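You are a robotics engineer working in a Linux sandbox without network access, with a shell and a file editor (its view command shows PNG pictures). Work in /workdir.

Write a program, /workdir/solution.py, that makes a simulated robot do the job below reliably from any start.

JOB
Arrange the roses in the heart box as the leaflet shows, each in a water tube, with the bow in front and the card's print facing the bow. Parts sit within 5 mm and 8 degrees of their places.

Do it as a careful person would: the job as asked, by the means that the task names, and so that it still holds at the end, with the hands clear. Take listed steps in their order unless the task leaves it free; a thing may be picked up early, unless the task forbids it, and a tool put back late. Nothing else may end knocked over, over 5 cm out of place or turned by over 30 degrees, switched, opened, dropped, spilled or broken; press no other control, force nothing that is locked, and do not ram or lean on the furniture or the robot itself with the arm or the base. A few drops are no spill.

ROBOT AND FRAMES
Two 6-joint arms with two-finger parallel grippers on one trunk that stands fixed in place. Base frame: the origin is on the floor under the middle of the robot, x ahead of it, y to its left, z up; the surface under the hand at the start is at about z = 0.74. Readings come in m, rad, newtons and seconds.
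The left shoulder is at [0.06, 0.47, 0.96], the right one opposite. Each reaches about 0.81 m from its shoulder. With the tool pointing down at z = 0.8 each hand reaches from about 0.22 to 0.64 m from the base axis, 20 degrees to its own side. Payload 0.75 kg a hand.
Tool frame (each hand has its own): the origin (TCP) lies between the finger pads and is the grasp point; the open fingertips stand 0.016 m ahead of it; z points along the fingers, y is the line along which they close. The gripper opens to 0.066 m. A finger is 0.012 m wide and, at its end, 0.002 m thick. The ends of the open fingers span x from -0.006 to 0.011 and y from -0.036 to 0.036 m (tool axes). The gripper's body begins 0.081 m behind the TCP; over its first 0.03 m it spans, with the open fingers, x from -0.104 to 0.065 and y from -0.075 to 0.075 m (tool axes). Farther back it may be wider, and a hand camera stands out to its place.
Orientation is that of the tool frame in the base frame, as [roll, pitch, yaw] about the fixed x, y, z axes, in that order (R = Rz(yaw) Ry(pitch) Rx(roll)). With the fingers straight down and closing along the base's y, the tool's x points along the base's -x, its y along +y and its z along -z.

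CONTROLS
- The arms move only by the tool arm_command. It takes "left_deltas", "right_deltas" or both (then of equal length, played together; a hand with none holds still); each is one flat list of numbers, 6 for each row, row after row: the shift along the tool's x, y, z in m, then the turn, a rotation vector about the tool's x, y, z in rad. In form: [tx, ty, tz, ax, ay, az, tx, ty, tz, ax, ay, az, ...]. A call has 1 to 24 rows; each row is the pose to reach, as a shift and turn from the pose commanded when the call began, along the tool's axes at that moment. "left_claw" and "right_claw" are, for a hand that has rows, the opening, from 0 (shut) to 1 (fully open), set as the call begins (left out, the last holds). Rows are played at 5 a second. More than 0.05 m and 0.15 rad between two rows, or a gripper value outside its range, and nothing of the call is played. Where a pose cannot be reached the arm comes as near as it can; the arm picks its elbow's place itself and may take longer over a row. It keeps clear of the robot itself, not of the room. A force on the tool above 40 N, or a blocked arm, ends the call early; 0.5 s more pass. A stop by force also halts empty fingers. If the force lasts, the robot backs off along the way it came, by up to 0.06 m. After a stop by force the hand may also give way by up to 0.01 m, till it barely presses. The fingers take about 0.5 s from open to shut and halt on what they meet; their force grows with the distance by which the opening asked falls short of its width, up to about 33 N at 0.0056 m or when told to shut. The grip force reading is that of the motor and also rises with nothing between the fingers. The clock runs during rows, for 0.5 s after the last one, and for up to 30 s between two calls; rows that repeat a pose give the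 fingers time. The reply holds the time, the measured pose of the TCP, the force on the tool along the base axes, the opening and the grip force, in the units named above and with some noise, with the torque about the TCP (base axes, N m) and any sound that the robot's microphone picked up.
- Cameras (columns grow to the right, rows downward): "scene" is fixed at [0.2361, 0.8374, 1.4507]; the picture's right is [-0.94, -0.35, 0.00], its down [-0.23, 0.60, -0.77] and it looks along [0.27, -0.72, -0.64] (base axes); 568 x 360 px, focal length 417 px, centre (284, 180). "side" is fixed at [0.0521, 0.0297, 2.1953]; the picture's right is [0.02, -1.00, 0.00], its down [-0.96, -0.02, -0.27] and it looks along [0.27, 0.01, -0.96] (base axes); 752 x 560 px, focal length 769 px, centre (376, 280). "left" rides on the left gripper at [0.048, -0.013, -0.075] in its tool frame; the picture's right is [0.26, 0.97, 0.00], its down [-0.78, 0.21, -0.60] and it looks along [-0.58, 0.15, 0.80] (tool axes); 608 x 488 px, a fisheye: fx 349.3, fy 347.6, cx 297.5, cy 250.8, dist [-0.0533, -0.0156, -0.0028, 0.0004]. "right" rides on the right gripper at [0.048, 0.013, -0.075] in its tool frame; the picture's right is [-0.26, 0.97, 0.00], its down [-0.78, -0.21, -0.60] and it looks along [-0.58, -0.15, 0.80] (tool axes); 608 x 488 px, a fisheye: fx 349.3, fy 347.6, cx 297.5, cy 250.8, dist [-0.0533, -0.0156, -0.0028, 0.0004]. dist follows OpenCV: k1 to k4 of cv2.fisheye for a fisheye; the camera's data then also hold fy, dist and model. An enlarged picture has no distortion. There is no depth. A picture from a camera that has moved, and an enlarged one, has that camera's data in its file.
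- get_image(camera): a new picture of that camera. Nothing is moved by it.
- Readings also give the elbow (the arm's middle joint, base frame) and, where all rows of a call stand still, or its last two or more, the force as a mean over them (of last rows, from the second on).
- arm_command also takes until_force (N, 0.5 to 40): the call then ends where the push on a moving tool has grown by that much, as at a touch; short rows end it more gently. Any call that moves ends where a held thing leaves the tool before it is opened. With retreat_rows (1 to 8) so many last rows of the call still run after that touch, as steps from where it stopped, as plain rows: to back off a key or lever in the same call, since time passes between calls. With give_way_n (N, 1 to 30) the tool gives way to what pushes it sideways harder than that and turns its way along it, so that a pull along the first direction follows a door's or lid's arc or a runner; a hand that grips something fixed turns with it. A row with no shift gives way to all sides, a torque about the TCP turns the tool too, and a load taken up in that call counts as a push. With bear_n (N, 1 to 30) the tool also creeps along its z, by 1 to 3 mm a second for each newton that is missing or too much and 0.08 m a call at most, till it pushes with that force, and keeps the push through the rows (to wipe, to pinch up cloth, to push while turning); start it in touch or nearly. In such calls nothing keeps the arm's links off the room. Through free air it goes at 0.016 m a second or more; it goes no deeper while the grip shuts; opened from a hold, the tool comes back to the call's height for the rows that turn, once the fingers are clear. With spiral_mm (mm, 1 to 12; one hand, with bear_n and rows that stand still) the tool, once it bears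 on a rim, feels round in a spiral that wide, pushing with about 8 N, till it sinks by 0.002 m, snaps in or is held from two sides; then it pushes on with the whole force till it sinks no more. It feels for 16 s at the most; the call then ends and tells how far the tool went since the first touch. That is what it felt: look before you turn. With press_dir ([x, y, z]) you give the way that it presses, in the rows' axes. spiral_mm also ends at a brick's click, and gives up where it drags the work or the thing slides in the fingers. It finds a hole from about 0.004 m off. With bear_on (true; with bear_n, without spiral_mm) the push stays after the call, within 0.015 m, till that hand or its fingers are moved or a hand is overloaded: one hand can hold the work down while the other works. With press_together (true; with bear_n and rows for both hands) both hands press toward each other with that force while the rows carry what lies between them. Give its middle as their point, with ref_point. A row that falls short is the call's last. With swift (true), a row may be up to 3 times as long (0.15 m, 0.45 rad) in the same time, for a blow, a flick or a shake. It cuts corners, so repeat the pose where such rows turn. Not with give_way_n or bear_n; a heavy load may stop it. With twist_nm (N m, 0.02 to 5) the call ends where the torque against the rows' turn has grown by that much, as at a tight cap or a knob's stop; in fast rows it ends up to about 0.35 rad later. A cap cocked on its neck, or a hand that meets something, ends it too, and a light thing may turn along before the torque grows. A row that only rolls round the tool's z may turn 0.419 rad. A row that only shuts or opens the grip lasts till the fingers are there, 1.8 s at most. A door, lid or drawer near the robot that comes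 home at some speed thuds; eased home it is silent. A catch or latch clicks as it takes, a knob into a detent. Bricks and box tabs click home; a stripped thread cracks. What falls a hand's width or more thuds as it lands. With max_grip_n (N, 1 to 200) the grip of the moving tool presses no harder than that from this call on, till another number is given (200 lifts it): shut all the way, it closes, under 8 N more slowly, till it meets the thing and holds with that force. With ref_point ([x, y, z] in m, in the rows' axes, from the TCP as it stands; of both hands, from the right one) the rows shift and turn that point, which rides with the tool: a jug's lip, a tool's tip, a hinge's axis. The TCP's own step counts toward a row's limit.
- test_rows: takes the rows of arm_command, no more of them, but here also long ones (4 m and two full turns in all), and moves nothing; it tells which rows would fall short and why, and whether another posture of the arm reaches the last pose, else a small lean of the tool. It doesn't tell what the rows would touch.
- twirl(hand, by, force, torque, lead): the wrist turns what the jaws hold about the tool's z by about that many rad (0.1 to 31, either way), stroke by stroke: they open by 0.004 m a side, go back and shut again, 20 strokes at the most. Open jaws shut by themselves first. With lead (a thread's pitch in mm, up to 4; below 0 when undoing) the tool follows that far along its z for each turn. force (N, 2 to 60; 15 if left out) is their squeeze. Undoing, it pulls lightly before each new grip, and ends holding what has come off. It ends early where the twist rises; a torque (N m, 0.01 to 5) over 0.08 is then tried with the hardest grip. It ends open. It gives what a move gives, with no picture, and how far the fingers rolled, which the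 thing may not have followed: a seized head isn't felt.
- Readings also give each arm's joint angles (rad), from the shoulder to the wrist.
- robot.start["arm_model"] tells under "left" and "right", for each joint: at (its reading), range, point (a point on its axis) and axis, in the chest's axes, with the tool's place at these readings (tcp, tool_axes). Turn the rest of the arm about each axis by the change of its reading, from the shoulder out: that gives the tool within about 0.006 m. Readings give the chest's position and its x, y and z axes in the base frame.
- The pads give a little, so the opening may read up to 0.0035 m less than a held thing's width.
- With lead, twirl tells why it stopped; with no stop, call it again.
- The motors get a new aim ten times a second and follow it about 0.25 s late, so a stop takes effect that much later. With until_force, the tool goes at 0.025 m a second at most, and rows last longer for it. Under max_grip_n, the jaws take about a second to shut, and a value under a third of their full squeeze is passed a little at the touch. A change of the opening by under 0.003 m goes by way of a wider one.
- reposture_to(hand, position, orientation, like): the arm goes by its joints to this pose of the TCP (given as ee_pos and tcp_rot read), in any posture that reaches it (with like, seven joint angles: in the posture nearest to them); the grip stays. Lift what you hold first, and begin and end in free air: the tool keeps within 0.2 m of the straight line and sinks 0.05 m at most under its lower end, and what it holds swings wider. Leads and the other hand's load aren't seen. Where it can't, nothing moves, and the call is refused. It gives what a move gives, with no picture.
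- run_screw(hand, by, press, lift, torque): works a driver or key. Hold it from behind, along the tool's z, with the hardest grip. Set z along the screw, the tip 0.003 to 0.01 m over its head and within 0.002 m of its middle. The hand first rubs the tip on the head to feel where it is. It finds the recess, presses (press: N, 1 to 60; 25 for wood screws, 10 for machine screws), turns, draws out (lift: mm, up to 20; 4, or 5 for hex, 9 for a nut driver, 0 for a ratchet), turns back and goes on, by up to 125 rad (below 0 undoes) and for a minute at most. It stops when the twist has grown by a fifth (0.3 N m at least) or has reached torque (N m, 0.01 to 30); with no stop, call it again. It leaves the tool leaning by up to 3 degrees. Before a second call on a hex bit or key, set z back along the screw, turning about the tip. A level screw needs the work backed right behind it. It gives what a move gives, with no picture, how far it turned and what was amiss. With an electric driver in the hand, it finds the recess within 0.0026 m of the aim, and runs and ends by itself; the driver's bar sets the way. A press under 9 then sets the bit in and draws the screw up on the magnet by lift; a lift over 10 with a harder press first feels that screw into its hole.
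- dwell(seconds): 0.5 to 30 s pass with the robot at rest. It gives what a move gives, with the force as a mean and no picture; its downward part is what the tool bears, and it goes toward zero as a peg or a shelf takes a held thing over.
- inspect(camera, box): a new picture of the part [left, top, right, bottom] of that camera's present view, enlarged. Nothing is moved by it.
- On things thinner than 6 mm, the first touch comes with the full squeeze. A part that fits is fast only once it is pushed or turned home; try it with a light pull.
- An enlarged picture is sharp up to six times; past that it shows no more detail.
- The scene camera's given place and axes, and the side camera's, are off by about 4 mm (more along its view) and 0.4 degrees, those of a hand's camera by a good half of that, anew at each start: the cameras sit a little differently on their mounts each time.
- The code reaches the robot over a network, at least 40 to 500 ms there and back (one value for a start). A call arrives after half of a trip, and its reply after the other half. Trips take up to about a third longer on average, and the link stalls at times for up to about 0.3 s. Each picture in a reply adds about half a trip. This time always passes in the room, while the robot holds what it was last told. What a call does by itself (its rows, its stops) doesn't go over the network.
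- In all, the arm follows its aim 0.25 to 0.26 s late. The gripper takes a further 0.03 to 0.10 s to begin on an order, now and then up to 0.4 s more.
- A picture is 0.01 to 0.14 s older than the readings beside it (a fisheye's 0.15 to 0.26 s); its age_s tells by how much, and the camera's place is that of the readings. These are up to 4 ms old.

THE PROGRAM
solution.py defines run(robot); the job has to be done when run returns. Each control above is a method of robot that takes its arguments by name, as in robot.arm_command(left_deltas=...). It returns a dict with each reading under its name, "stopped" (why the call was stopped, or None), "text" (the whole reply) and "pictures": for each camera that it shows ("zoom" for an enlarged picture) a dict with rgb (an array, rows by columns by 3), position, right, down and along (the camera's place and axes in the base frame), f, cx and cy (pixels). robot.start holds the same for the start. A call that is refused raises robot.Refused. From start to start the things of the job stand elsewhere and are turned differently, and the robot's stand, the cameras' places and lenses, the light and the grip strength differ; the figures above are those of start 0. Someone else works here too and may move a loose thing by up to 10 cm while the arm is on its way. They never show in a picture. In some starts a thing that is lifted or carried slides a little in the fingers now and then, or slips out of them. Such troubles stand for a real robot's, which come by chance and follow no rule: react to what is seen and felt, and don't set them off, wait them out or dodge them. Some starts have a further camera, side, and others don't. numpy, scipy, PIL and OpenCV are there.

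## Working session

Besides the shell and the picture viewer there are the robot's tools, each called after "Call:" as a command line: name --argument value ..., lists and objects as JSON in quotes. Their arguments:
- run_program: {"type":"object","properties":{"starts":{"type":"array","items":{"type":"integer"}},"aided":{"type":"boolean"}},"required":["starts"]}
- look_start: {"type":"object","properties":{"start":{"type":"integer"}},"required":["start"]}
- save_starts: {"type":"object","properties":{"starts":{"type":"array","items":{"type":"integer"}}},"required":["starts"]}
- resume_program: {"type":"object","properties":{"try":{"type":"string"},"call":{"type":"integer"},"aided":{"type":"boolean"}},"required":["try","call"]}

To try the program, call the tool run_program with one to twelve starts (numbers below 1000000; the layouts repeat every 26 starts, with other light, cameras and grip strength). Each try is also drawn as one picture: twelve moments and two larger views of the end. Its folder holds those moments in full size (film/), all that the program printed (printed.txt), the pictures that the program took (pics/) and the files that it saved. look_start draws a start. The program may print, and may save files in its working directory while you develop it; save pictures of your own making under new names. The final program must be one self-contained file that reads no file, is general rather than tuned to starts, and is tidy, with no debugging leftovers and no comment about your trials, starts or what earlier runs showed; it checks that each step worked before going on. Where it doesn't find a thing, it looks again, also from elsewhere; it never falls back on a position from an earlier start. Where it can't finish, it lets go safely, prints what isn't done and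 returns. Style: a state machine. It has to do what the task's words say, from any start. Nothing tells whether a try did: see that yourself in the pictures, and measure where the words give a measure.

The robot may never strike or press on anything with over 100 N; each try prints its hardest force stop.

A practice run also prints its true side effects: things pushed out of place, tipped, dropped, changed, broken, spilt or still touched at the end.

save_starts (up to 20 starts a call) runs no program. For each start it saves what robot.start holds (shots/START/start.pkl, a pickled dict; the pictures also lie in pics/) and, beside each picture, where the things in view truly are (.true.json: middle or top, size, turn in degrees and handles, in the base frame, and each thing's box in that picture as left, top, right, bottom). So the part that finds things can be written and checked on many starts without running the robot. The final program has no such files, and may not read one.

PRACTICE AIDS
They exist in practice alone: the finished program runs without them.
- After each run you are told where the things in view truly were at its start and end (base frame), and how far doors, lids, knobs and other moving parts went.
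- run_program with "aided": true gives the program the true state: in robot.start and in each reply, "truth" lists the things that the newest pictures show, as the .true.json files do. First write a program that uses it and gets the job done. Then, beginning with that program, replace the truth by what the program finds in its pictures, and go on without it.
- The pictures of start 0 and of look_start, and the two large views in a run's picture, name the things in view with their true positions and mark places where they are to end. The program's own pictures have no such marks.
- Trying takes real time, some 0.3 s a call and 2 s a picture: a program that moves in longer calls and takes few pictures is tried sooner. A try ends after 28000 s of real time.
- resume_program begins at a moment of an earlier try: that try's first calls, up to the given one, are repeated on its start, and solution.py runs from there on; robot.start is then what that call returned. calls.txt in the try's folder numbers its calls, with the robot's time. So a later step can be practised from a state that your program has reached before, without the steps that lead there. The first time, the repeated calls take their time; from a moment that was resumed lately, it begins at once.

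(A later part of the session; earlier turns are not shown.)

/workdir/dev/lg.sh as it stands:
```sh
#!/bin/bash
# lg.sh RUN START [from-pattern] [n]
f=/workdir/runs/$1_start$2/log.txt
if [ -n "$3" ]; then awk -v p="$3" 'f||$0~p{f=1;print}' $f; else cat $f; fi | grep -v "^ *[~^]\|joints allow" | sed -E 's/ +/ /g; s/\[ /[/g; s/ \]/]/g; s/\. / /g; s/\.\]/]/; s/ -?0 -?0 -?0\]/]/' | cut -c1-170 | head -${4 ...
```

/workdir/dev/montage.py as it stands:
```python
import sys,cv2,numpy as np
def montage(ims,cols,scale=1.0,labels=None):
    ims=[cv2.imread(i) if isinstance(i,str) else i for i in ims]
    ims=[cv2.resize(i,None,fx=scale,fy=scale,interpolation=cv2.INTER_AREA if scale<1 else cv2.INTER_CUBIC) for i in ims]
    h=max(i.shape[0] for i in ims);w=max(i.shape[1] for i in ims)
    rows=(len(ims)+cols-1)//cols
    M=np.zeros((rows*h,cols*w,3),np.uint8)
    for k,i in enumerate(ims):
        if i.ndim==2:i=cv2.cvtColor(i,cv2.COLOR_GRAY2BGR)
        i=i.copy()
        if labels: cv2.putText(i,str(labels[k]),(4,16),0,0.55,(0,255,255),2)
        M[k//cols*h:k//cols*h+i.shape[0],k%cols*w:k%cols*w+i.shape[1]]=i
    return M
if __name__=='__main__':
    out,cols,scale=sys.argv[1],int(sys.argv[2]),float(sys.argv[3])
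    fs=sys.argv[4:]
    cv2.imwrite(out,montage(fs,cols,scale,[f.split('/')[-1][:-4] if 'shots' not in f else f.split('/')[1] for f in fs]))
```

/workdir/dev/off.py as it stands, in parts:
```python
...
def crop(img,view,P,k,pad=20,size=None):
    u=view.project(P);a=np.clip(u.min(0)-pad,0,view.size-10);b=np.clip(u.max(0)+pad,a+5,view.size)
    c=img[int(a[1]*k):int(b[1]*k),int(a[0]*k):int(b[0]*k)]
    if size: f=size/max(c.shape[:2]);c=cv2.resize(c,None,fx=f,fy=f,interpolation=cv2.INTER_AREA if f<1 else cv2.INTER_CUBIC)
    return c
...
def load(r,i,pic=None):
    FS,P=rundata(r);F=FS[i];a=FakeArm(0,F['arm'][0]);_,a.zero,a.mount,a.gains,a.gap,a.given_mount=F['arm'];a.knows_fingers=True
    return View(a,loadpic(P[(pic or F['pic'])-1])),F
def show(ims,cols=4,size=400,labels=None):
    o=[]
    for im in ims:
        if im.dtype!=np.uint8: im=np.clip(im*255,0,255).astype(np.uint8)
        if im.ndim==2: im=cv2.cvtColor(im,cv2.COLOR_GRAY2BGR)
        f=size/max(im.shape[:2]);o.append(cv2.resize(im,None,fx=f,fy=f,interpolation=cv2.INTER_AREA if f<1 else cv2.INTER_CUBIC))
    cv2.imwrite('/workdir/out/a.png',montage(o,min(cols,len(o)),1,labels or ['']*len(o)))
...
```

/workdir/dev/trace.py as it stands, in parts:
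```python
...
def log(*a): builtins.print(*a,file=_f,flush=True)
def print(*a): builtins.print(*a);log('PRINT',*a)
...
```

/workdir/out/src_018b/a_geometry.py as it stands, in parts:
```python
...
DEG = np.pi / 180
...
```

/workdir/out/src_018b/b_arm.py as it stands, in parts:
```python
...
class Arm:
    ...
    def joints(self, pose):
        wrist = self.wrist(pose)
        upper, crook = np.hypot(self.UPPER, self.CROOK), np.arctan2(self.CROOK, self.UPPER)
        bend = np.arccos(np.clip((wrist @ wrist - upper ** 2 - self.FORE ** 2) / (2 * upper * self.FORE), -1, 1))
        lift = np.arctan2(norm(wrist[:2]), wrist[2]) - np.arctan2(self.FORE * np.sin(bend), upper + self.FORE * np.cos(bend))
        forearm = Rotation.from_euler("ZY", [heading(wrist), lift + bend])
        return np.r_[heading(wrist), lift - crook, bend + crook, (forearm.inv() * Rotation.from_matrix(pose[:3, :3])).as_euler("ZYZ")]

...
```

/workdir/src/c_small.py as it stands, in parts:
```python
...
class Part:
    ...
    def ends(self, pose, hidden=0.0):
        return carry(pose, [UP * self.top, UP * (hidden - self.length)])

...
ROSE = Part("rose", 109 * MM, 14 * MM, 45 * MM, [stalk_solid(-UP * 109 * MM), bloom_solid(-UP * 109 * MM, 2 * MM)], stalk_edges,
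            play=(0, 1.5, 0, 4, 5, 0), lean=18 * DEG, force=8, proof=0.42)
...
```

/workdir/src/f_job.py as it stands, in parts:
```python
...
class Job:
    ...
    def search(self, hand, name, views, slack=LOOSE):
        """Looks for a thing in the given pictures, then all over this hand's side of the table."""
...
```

View /workdir/out/a.png

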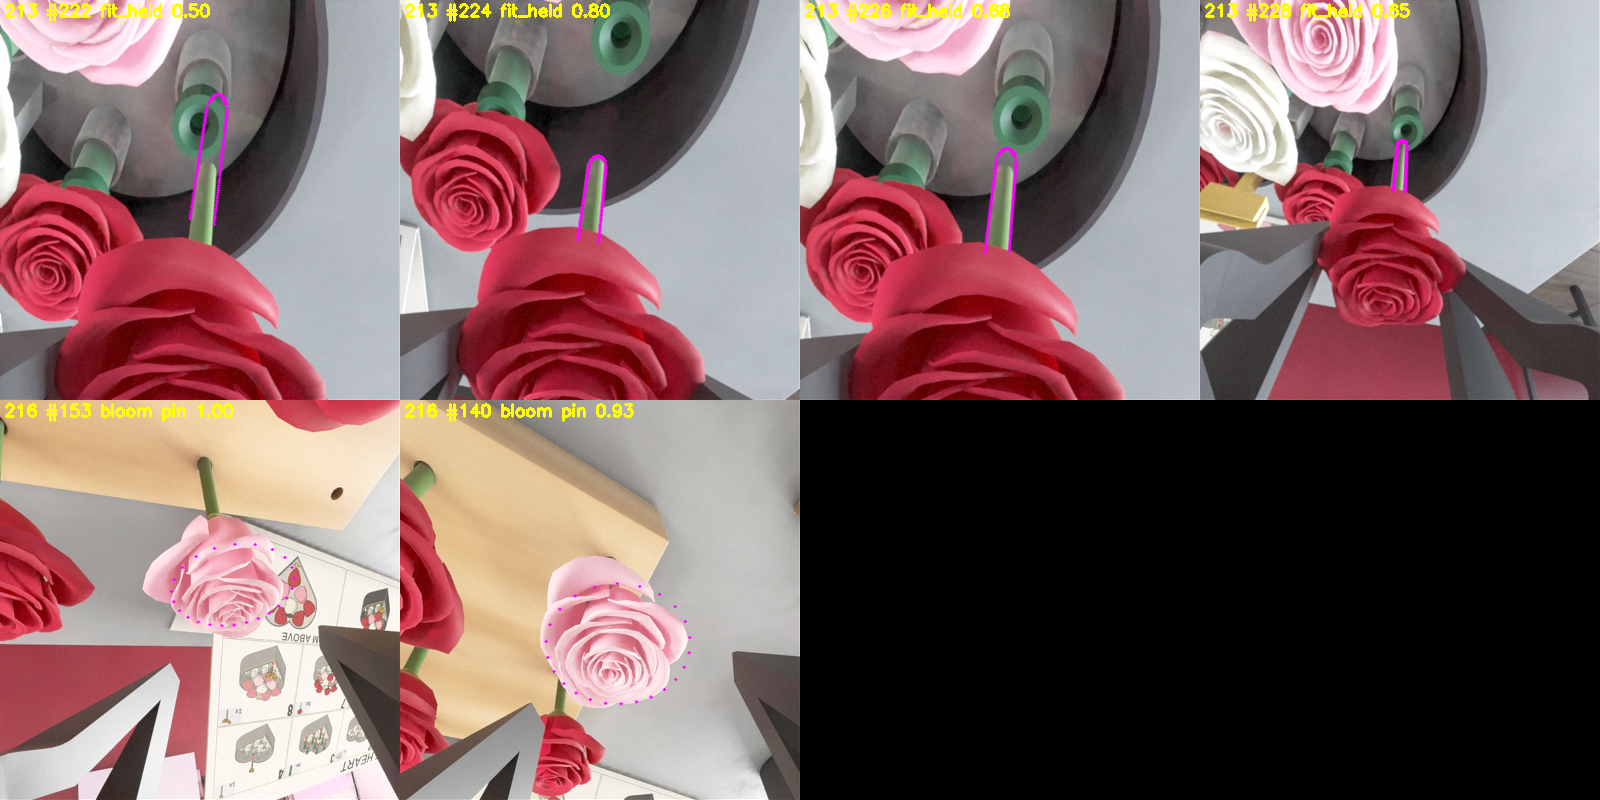

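```bash
cd /workdir; dev/lg.sh 021 216 "recover rose 3" 30 | grep -v TEXT | head -16; grep -h "move right take_rose" runs/02[1]_*/log.txt runs/01[89]_*/log.txt | tr -d '[]' | awk '{a[int($6/2)*2]++} END{for(k in a) print k,a[k]}' | sort -n | tr '\n' ';'; python3 - <<'E'
exec(open('/workdir/dev/off.py').read())
for j in pickle.load(open('runs/021_start216/joints.pkl','rb')):
    if 484<j[1]<499 and j[0]=='right': print(j[1],j[2][-1]/DEG,(j[3]-j[2][-1])/DEG)
ims=[]
for i in (222,226,228):
    v,F=load('021_213',i);c=ROSE.ends(F['pose'])[1:];ims+=[crop(v.raw[:,:,::-1],v,c,1,100),crop(2*v.leafy,v,c,1,100)]
show(ims,6,270)
import re
G=[]
for f in glob.glob('runs/01[89]_*/log.txt')+glob.glob('runs/021_*/log.txt'):
    g=0
    for l in open(f):
        m=re.search(r'move left (\w+) \[(.*)\] gap (\S+)',l)
        if m and float(m[3])>35 and float(m[3])<48:
            if m[1]=='take_over_rose': g=float(m[3])
            elif m[1] in('enter','seat'): G.append((m[1],round(float(m[3])-g,1),round(float(m[2].split()[2]))))
for k in('enter','seat'): print(k,sorted(Counter(x[1] for x in G if x[0]==k).items()),sorted(Counter(x[2] for x in G if x[0]==k).items()))
E
```

```text
STATE recover rose 3 (pink) t=491 call 322 cpu 47 MB 273
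 move right recover [2.9 2.6 17 1.1 -1.7 0] gap 45.2
 move right recover [0.1 0.9 16.2 1.1 -1.8 -0.1] gap 45.2
 fit#154 recognise tube rack sup 0.98 n 46 [0.2 0.8 -1.8 0 0 0.6]
 fit#155 recognise tube rack sup 0.98 n 46 [0 -2.2 -1.8]
STATE pass_rose rose 3 (pink) t=501 call 329 cpu 47 MB 273
 fit#156 show sup 0.90 n 232 [2.8 0.1 -3.8 -2.1 -4.4 -0.1]
 move right view_of [-3.3 2.2 -1.5 0.2 -0.2 0] gap 45.2
 fit#157 recognise tube rack sup 0.98 n 45 [-0.2 0.2 -1.8 0 0 0.5]
 fit#158 recognise tube rack sup 0.98 n 45 [-0.2 0.2 -1.8]
 relay [-24 24 28 0 0 -45] 60 [1.7 0.1 6.2 -1.1 -142.3 -2.9]
 settle [0.9 0.3 -0.8 0.1 -0 0]
 move right enter [0.4 0.6 -1.8 -0.1 0.1 0.1] gap 45.2
 move right pass_rose [-1.2 0.8 -2.6 -0.2 -0 -0.1] gap 45.2
-36 1;-26 1;-14 1;-4 1;-2 4;0 209;2 8;4 2;485.1 [36.26 58.26 42.18 -2.54 34.16  1.78] [-0.16  0.57 -0.28 -0.2   0.44  0.04]
488.3 [36.26 58.26 42.18 -2.54 34.16  1.78] [-0.24  0.89 -0.37  0.09  0.32 -0.26]
490.2 [36.19 53.83 37.03 -2.87 41.16  1.66] [-0.17  4.83  1.98  0.08 -0.17  0.4 ]
494.6 [36.03 53.03 38.64 -2.93 41.14  2.01] [ 0.07  1.64  0.16 -0.1  -0.19  0.05]
496.8 [36.03 44.05 38.52 -2.93 39.25  2.01] [ 0.18  1.26  1.   -0.43 -0.76  0.35]
enter [(-1.5, 2), (-1.4, 1), (-1.3, 1), (-1.2, 4), (-1.1, 2), (-1.0, 2), (-0.9, 3), (-0.7, 3), (-0.6, 2), (-0.4, 2), (-0.2, 5), (-0.1, 4), (0.0, 196), (0.1, 1), (0.3, 2), (0.9, 1)] [(-7, 2), (-6, 1), (-5, 2), (-4, 2), (-3, 5), (-2, 11), (-1, 50), (0, 127), (1, 26), (2, 4), (4, 1)]
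seat [(-1.5, 2), (-1.3, 1), (-1.2, 4), (-1.1, 2), (-1.0, 2), (-0.9, 3), (-0.7, 1), (-0.6, 2), (-0.4, 1), (-0.3, 1), (-0.2, 10), (-0.1, 9), (0.0, 175), (0.1, 1), (0.3, 1), (0.9, 1)] [(-4, 1), (-2, 11), (-1, 65), (0, 107), (1, 25), (2, 5), (3, 2)]
```

View /workdir/out/a.png

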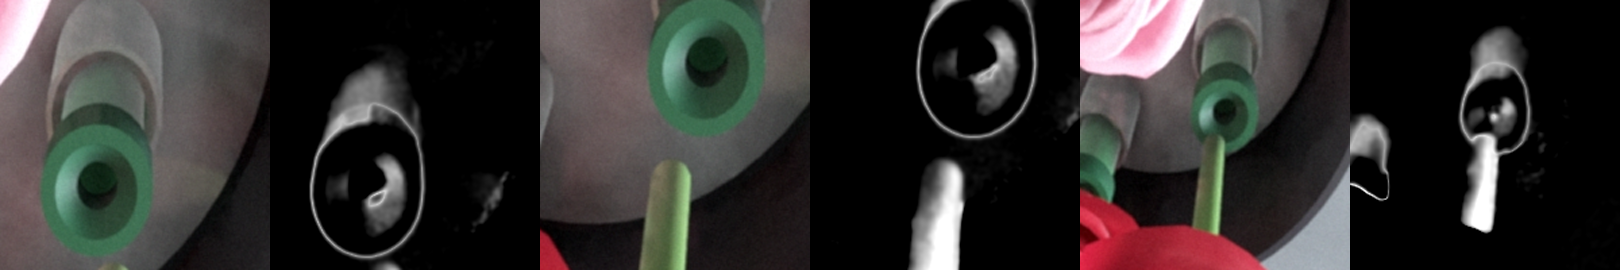

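```bash
cd /workdir; grep -B3 -A3 "move right take_rose \[ *[-0-9.]* *[-0-9.]* *-[12][0-9]\." runs/01[89]_*/log.txt runs/021_*/log.txt | sed -E 's/runs.//; s/.log.txt//; s/ +/ /g' | cut -c1-120
```

```text
019_start138- fit#174 bloom pink sup 0.97 n 11 [ 0. -0. 0. 0. 0. 0.]
019_start138- settle [ 0.9 0.1 -0.5 0.1 -0.1 -0.1]
019_start138- grip 45.8
019_start138: move right take_rose [ -0.1 -2.6 -15.4 -0.8 0.9 -0.2] gap 45.8
019_start138-STATE pass_rose rose 3 (pink) t=777 call 387 cpu 176
019_start138- move right show [-3.1 2.4 -1.9 0. -0.1 0.1] gap 45.5
019_start138- fit#175 show sup 0.97 n 231 [ 2.3 0. 3.2 -1.7 -3.1 -0. ]
--
021_start220- fit#135 bloom pink sup 0.88 n 5 [ 0. -0. 0. 0. 0. -0.]
021_start220- settle [ 0.6 0.9 0. -0. -0.3 -0.1]
021_start220- grip 43.9
021_start220: move right take_rose [ -0.7 -3.4 -26.7 -1. 2.1 -0. ] gap 43.9
021_start220-STATE pass_rose rose 2 (pink) t=423 call 265 cpu 39 MB 273
021_start220- fit#136 show sup 1.00 n 232 [ 2. 0. 2.2 -3.3 -0.7 0. ]
021_start220- move right view_of [-3.1 2.4 -1.8 0.2 0.1 0.3] gap 43.9
```

```bash
cd /workdir; for s in 214 219; do grep -B7 -A6 "NOT IN" runs/021_start$s/log.txt | sed -E 's/ +/ /g' | cut -c1-110; done; grep -h "move left take_pick" runs/02[1]_*/log.txt runs/01[89]_*/log.txt | tr -d '[]' | awk '{a[int($6/2)*2]++} END{for(k in a) print k,a[k]}' | sort -n | tr '\n' ';'; cat > dev/sup.py <<'E'
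"""sup.py RUNS: lowest supports by state/part/fit"""
import sys,glob,re,numpy as np
R={}
for f in sorted(sum((glob.glob(f'/workdir/runs/{a}_*/log.txt') for a in sys.argv[1:]),[])):
    r=f.split('/')[-2].replace('start','')
    for l in open(f):
        if l.startswith('STATE'): st=re.sub(r' \d.*| t=.*|the ','',l[6:].strip())
        m=re.match(r' +fit#(\d+) (\S+).* sup (\S+) n (\d+) \[(.*)\]',l)
        if m and m[2]!='recognise': R.setdefault((st,m[2]),[]).append((float(m[3]),r+':'+m[1],np.array(m[5].split(),float)))
for k,a in sorted(R.items()):
    a.sort(key=lambda x:x[0]);print(*k,len(a),'med %.2f'%a[len(a)//2][0],' '.join('%.2f@%s'%x[:2] for x in a[:2]),abs(np.array([x[2] for x in a])).max(0).round().astype(int))
E
python3 dev/sup.py 021
```

```text
STATE set_part rose 7 (red) t=778 call 477 cpu 74 MB 273
 change 0.000 pic 148
 fit#217 fit_held sup 0.68 n 162 [ 0. -0.2 0. 1.2 -5.1 0.1]
 fit#218 find_mouth sup 0.97 n 58 [0.6 0.1 0. 0. 0. 0. ]
 settle [-0.3 -0.2 -0.2 -0. 0.1 0. ]
 move left enter [-0.3 0.8 -0.1 0.1 -0.2 -0.1] gap 46.1
 fit#219 fit_held sup 0.62 n 173 [-0. 0.6 0. -1.2 9.2 0.1]
 NOT IN
 fit#220 fit_held sup 0.74 n 173 [ 0. -4.1 0. 2.5 9. -0.2]
 fit#221 find_mouth sup 0.88 n 40 [ 1.1 -0.2 0. 0. 0. 0. ]
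 fit#222 fit_held sup 0.71 n 162 [ 0. 4.4 0. -3.4 -0.7 0. ]
 fit#223 find_mouth sup 0.97 n 58 [-0.8 -0.1 0. 0. 0. 0. ]
 settle [-1. -0.3 -0.9 0.1 -0.2 0.2]
 move left enter [-0.5 0.3 -0.6 0.1 0.2 0.2] gap 46.1
STATE set_part the bow t=1129 call 586 cpu 93 MB 274
 change 0.006 pic 175
 fit#251 fit_held sup 0.96 n 56 [ 0. -0.2 0. 0.2 -0.9 0.2]
 fit#252 find_mouth sup 0.73 n 75 [-1.3 -0.2 0. 0. 0. 0. ]
 settle [ 0.7 -0.6 0.4 -0.2 0.1 0. ]
 move left enter [ 0.5 0.7 0.5 -0.3 0.1 -0.1] gap 13.0
 fit#253 fit_held sup 0.32 n 146 [-0. -0.4 0. -0.2 8.1 0.1]
 NOT IN
 fit#254 fit_held sup 0.94 n 48 [-0. -0.1 -0. -0.1 -0.2 0. ]
 fit#255 find_mouth sup 0.74 n 75 [ 0.7 -1.1 0. 0. 0. 0. ]
 settle [ 0.7 0.2 -0.2 -0.1 0.1 0. ]
 move left enter [ 0.1 1.6 -0.4 -0.1 0. 0.1] gap 13.0
 fit#256 fit_held sup 0.62 n 32 [-0. 0.1 0. 0.3 -0.3 -0. ]
 move left seat [ 0.5 0.9 -0.2 -0.1 -0.1 0.2] gap 13.0
0 36;check_insert insert check_insert 10 med 0.99 0.96@021_217:83 0.96@021_221:72 [4 5 1 0 0 1]
check_part bow misfit 9 med 0.90 0.86@021_216:238 0.87@021_214:245 [3 2 1 1 0 1]
check_part card card_in_clip 24 med 0.82 0.58@021_217:248 0.67@021_221:243 [7 6 4 0 3 4]
check_part card examine 3 med 0.98 0.97@021_221:244 0.98@021_221:247 [5 1 0 2 0 4]
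check_part card holder misfit 10 med 0.84 0.78@021_213:135 0.79@021_220:119 [4 2 3 1 1 3]
check_part rose bloom 79 med 0.99 0.88@021_215:144 0.89@021_213:199 [0 0 0 0 0 0]
check_part tube misfit 80 med 0.80 0.66@021_220:77 0.67@021_217:88 [0 2 5 1 0 0]
find_card card examine 9 med 0.89 0.73@021_216:242 0.73@021_221:237 [3 2 0 1 2 2]
lay_insert insert lay_insert 10 med 0.99 0.90@021_221:69 0.91@021_215:81 [1 1 1 1 1 1]
pass_rose rose find_mouth 75 med 1.00 0.92@021_215:162 0.92@021_215:188 [5 4 0 0 0 0]
pass_rose rose fit_held 149 med 0.96 0.66@021_214:229 0.71@021_213:205 [ 0  3  0  4 10  0]
pass_rose rose show 7 med 0.92 0.90@021_216:156 0.90@021_216:223 [6 1 4 3 4 0]
recover rose bloom 6 med 0.00 0.00@021_213:232 0.00@021_213:252 [0 0 0 0 0 0]
recover rose find_box 6 med 0.77 0.46@021_213:229 0.75@021_213:251 [6 2 2 0 0 0]
set_part bow find_mouth 10 med 0.80 0.68@021_215:240 0.68@021_218:243 [2 2 0 0 0 0]
set_part bow fit_held 20 med 0.83 0.32@021_219:253 0.62@021_215:241 [0 0 0 1 8 0]
set_part card find_mouth 9 med 0.91 0.70@021_220:236 0.79@021_214:252 [7 4 0 0 0 0]
set_part card fit_held 18 med 1.00 0.88@021_216:244 0.88@021_217:244 [3 0 3 3 7 2]
set_part card holder find_mouth 10 med 0.93 0.85@021_213:133 0.85@021_214:127 [1 4 0 0 0 0]
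set_part card holder fit_held 20 med 0.85 0.78@021_215:131 0.79@021_214:126 [0 1 2 1 2 2]
set_part rose find_mouth 88 med 1.00 0.66@021_214:179 0.71@021_215:181 [7 4 0 0 0 0]
set_part rose fit_held 169 med 0.81 0.39@021_219:181 0.50@021_213:222 [ 0  4  0  5 12  0]
set_part tube find_mouth 80 med 0.95 0.70@021_221:95 0.71@021_216:86 [5 2 0 0 0 0]
set_part tube fit_held 160 med 0.77 0.53@021_218:126 0.60@021_219:133 [0 1 5 2 3 0]
survey insert learn_camera 20 med 1.00 0.99@021_213:0 0.99@021_214:0 [3 3 4 0 0 0]
take_card card examine 9 med 0.95 0.60@021_214:250 0.72@021_217:243 [5 5 0 2 1 2]
take_insert insert lift_insert 12 med 0.96 0.83@021_221:68 0.87@021_219:89 [2 2 1 0 0 0]
take_over_rose rose find_leaning 80 med 0.92 0.86@021_214:137 0.87@021_217:228 [0 0 0 0 4 0]
take_over_rose rose find_mouth 160 med 1.00 0.00@021_221:127 0.00@021_221:155 [4 4 0 0 0 0]
take_pick bow examine 9 med 0.91 0.85@021_212:239 0.89@021_215:238 [2 5 0 1 1 1]
take_pick card holder examine 10 med 0.97 0.91@021_220:115 0.92@021_213:131 [4 2 0 1 0 3]
take_rose rose bloom 85 med 0.97 0.00@021_213:250 0.00@021_213:255 [0 0 0 0 0 0]
take_tube tube examine 80 med 0.96 0.79@021_217:89 0.85@021_217:94 [3 3 0 1 1 0]
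```

```bash
cd /workdir; ls; wc -l src/*.py; cat dev/mk.sh; cat src/a_geometry.py src/a_parts.py
```

```text
__pycache__
dev
out
pics
runs
shots
solution.py
src
start0
   86 src/a_geometry.py
   94 src/a_parts.py
  151 src/b_arm.py
  319 src/b_vision.py
  140 src/c_find.py
  196 src/c_small.py
   41 src/d_calibrate.py
  202 src/e_hand.py
  516 src/f_job.py
 1745 total
#!/bin/bash
# usage: mk.sh [extra files]
cd /workdir; for f in src/*.py; do cat $f; echo; echo; done > solution.py; for f in "$@"; do cat $f; done >> solution.py; python3 -m py_compile solution.py
from collections import Counter, namedtuple
from dataclasses import dataclass
from functools import cached_property
from itertools import chain, product
from typing import Callable

import numpy as np
import cv2
from scipy import ndimage
from scipy.optimize import least_squares
from scipy.spatial.transform import Rotation

MM = 1e-3
DEG = np.pi / 180
TABLE = 0.74
UP = np.array([0.0, 0.0, 1.0])
inv = np.linalg.inv
norm = np.linalg.norm


class Trouble(Exception):
    """A step did not come off."""


# ---------------------------------------------------------------- poses

def frame(shift=(0, 0, 0), turn=(0, 0, 0)):
    pose = np.eye(4)
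    pose[:3, :3] = cv2.Rodrigues(np.array(turn, float))[0]
    pose[:3, 3] = shift
    return pose


def twist(pose):
    return np.r_[pose[:3, 3], Rotation.from_matrix(pose[:3, :3]).as_rotvec()]


def flat(x, y, yaw=0.0, z=TABLE):
    return frame((x, y, z), (0, 0, yaw))


def carry(pose, points):
    return np.asarray(points) @ pose[:3, :3].T + pose[:3, 3]


def shifted(pose, shift):
    return frame(shift) @ pose


def at_height(pose, z):
    return shifted(pose, UP * (z - pose[2, 3]))


def raised(pose, height):
    return pose @ frame(UP * height)


def spun(pose, angle):
    return pose @ frame(turn=UP * angle)


def heading(vector):
    return np.arctan2(vector[1], vector[0])


def wrap(angle, period=2 * np.pi):
    return (angle + period / 2) % period - period / 2


def unit(vector):
    return vector / (norm(vector, axis=-1, keepdims=True) + 1e-12)


def swing(start, end):
    """The smallest turn that takes one direction to another."""
    axis = np.cross(start, end)
    return unit(axis) * np.arctan2(norm(axis), np.dot(start, end))


def tool_pose(point, yaw=0.0, tilt=0.0):
    """Fingers down, the camera facing `yaw`, the fingertips swung that way by `tilt`."""
    return frame(point, (0, 0, yaw)) @ frame(turn=(0, np.pi - tilt, 0))


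def level(pose, z=TABLE):
    return flat(*pose[:2, 3], heading(pose[:, 0]), z)
# ---------------------------------------------------------------- the shapes of the parts

def circle(radius, z, centre=(0, 0), count=24):
    angle = np.arange(count) * 2 * np.pi / count
    return np.column_stack([centre[0] + radius * np.cos(angle), centre[1] + radius * np.sin(angle), np.full(count, z)])


def cylinder(radius, low, high, centre=(0, 0)):
    return np.vstack([circle(radius, low, centre), circle(radius, high, centre)])


def rectangle(half_x, half_y, z):
    return np.array([[half_x, half_y, z], [-half_x, half_y, z], [-half_x, -half_y, z], [half_x, -half_y, z]])


def block(half_x, half_y, low, high):
    return np.vstack([rectangle(half_x, half_y, low), rectangle(half_x, half_y, high)])


def filled(solid):
    """Points all over a convex solid."""
    return solid if len(solid) > 20 else np.unique(np.linspace(solid[:, None], solid, 7).reshape(-1, 3).round(3), axis=0)


def heart(radius, z, spacing=6 * MM):
    """A heart's outline about the middle socket; x runs from the point to the cleft."""
    angle = np.linspace(-np.arcsin(LOBE[1] / radius), 135 * DEG, 40)
    lobe = np.column_stack([LOBE[0] + radius * np.cos(angle), LOBE[1] + radius * np.sin(angle), np.full(40, z)])
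    point = [LOBE[0] - LOBE[1] - radius * np.sqrt(2), 0, z]
    return resample(np.vstack([lobe, point, lobe[:0:-1] * [1, -1, 1]]), spacing)


def finger_solids(gap):
    """Slices of both fingers, in the tool's frame."""
    cuts = [np.array([[x * MM, gap / 2 + y * MM, z * MM] for x in across for y in through]) for z, across, through in FINGER]
    return [np.vstack(pair) * [1, side, 1] for side in (1, -1) for pair in zip(cuts, cuts[1:])]


def clearance(points, gap):
    """How far points, given in the tool's frame, stay from the fingers and the gripper's body."""
    x, y, z = points.T / MM
    depth, across, through = zip(*FINGER[::-1])
    back, front, inner, outer = (np.interp(z, depth, column) for column in np.hstack([across, through]).T)
    side = abs(y) - gap / 2 / MM
    fingers = np.max([back - x, x - front, inner - side, side - outer, z - 15], 0)
    body = np.max([-104 - x, x - 70, abs(y) - 75, z + 72], 0)
    return np.minimum(fingers, body).min(initial=1e3) * MM


def tube_solids(foot, hidden=0.0):
    """A tube from `hidden` above its foot up."""
    body = cylinder(7.6 * MM, max(hidden, 5 * MM), 65 * MM)
    return [np.vstack([circle(5 * MM, hidden), body]) + foot, cylinder(9.65 * MM, 65 * MM, 75 * MM) + foot]


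def stick_solid(length, hidden=0.0):
    """A pick's pointed stick, hanging from the origin."""
    return np.vstack([rectangle(MM, MM, hidden - length), block(3 * MM, 3 * MM, max(hidden, 5 * MM) - length, 0)])


def stalk_solid(tip, hidden=0.0):
    return np.vstack([circle(1.5 * MM, hidden), cylinder(3 * MM, max(hidden, 5 * MM), 77 * MM)]) + tip


def bloom_solid(tip, margin=0.0):
    return np.vstack([circle(radius * MM + margin, z * MM) for z, radius in BLOOM]) + tip


FINGER = [(15, (-2, 9), (-0.5, 2)), (-20, (-13.5, 16), (3, 17)), (-45, (-23, 21), (5, 29)), (-56, (-28, 28), (6, 35)),
          (-75, (-28, 28), (6, 38))]
FINGER_LINES = [((6.5, 32.77, 14.5), (-0.5, 32.63, 14.1), 8), ((9.4, 35.72, 12.3), (15.84, 49.85, -20), 16),
                ((-1.77, 32.89, 11.3), (-20.55, 38.25, -40), 20)]
GRIPPER = np.array(list(product((-104, 65), (-75, 75), (-81, -111)))) * MM
DECK_FRONT, DECK_TOP = 0.183, 0.833  # of the deck on which the arms stand
BLOOM = [(79, 4), (89, 14), (113, 25), (116, 25), (123, 12)]
LOBE = np.array([0.9, 46.8]) * MM
SOCKETS = np.array([[0, 0, 0], [-1, -1, 0], [-1, 1, 0], [1, -1, 0], [1, 1, 0], [0, -2, 0], [0, 2, 0], [-2, 0, 0]]) * 38.89 * MM
CLEFT_SOCKET, POINT_SOCKET = np.array([[32.5, 0, 54], [-119.5, 0, 54]]) * MM
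BOX_FLOOR, SOCKET_RIM, CAP_TOP, BOX_RIM = 4 * MM, 44 * MM, 82 * MM, 86 * MM
TUBE_RACK = np.array([47, 95, 28]) * MM
TUBE_HOLES = np.array([[x, y, 8] for x in (-24, 24) for y in (72, 24, -24, -72)]) * MM
ROSE_RACK = np.array([101, 101, 48]) * MM
ROSE_HOLES = np.array([[x, y, 8] for x in (-80, 0, 80) for y in (-80, 0, 80)]) * MM
PICK_BLOCK = np.array([21.5, 61.5, 38]) * MM
BOW_HOLE, HOLDER_HOLE = np.array([[0, -40, 10], [0, 39, 10]]) * MM
CARD_BLOCK = np.array([30, 18, 20]) * MM
CARD_SOLID, CARD_MIDDLE = block(37.5 * MM, 0.6 * MM, -25 * MM, 25 * MM), 33 * MM
CARD_DOT = circle(3.7 * MM, 0, (0, -5.7 * MM))[:, [0, 2, 1]]
CLIP = np.vstack([rectangle(3 * MM, 14 * MM, -10 * MM), rectangle(4.1 * MM, 14 * MM, 10 * MM)])
BOW_CROWN = np.vstack([block(34 * MM, 8 * MM, -11 * MM, 13 * MM), rectangle(20 * MM, 7 * MM, -30 * MM)])
BOW_KNOT = np.vstack([block(6.7 * MM, 3.9 * MM, -7 * MM, 2 * MM), block(3.9 * MM, 6.7 * MM, -7 * MM, 2 * MM), rectangle(3.9 * MM, 3.9 * MM, 5.5 * MM)])
BOW_HEM = np.array([[x, side * y, 0.8 + 0.435 * x] for side in (1, -1)
                    for x, y in ((6, 1), (13, 4.7), (20, 7), (26, 7.2), (30, 5.4), (31.8, 2))[::side]]) * MM
BOW_LOOP = np.vstack([BOW_HEM, BOW_HEM * [1, 1, 0] - UP * 7.3 * MM])
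```

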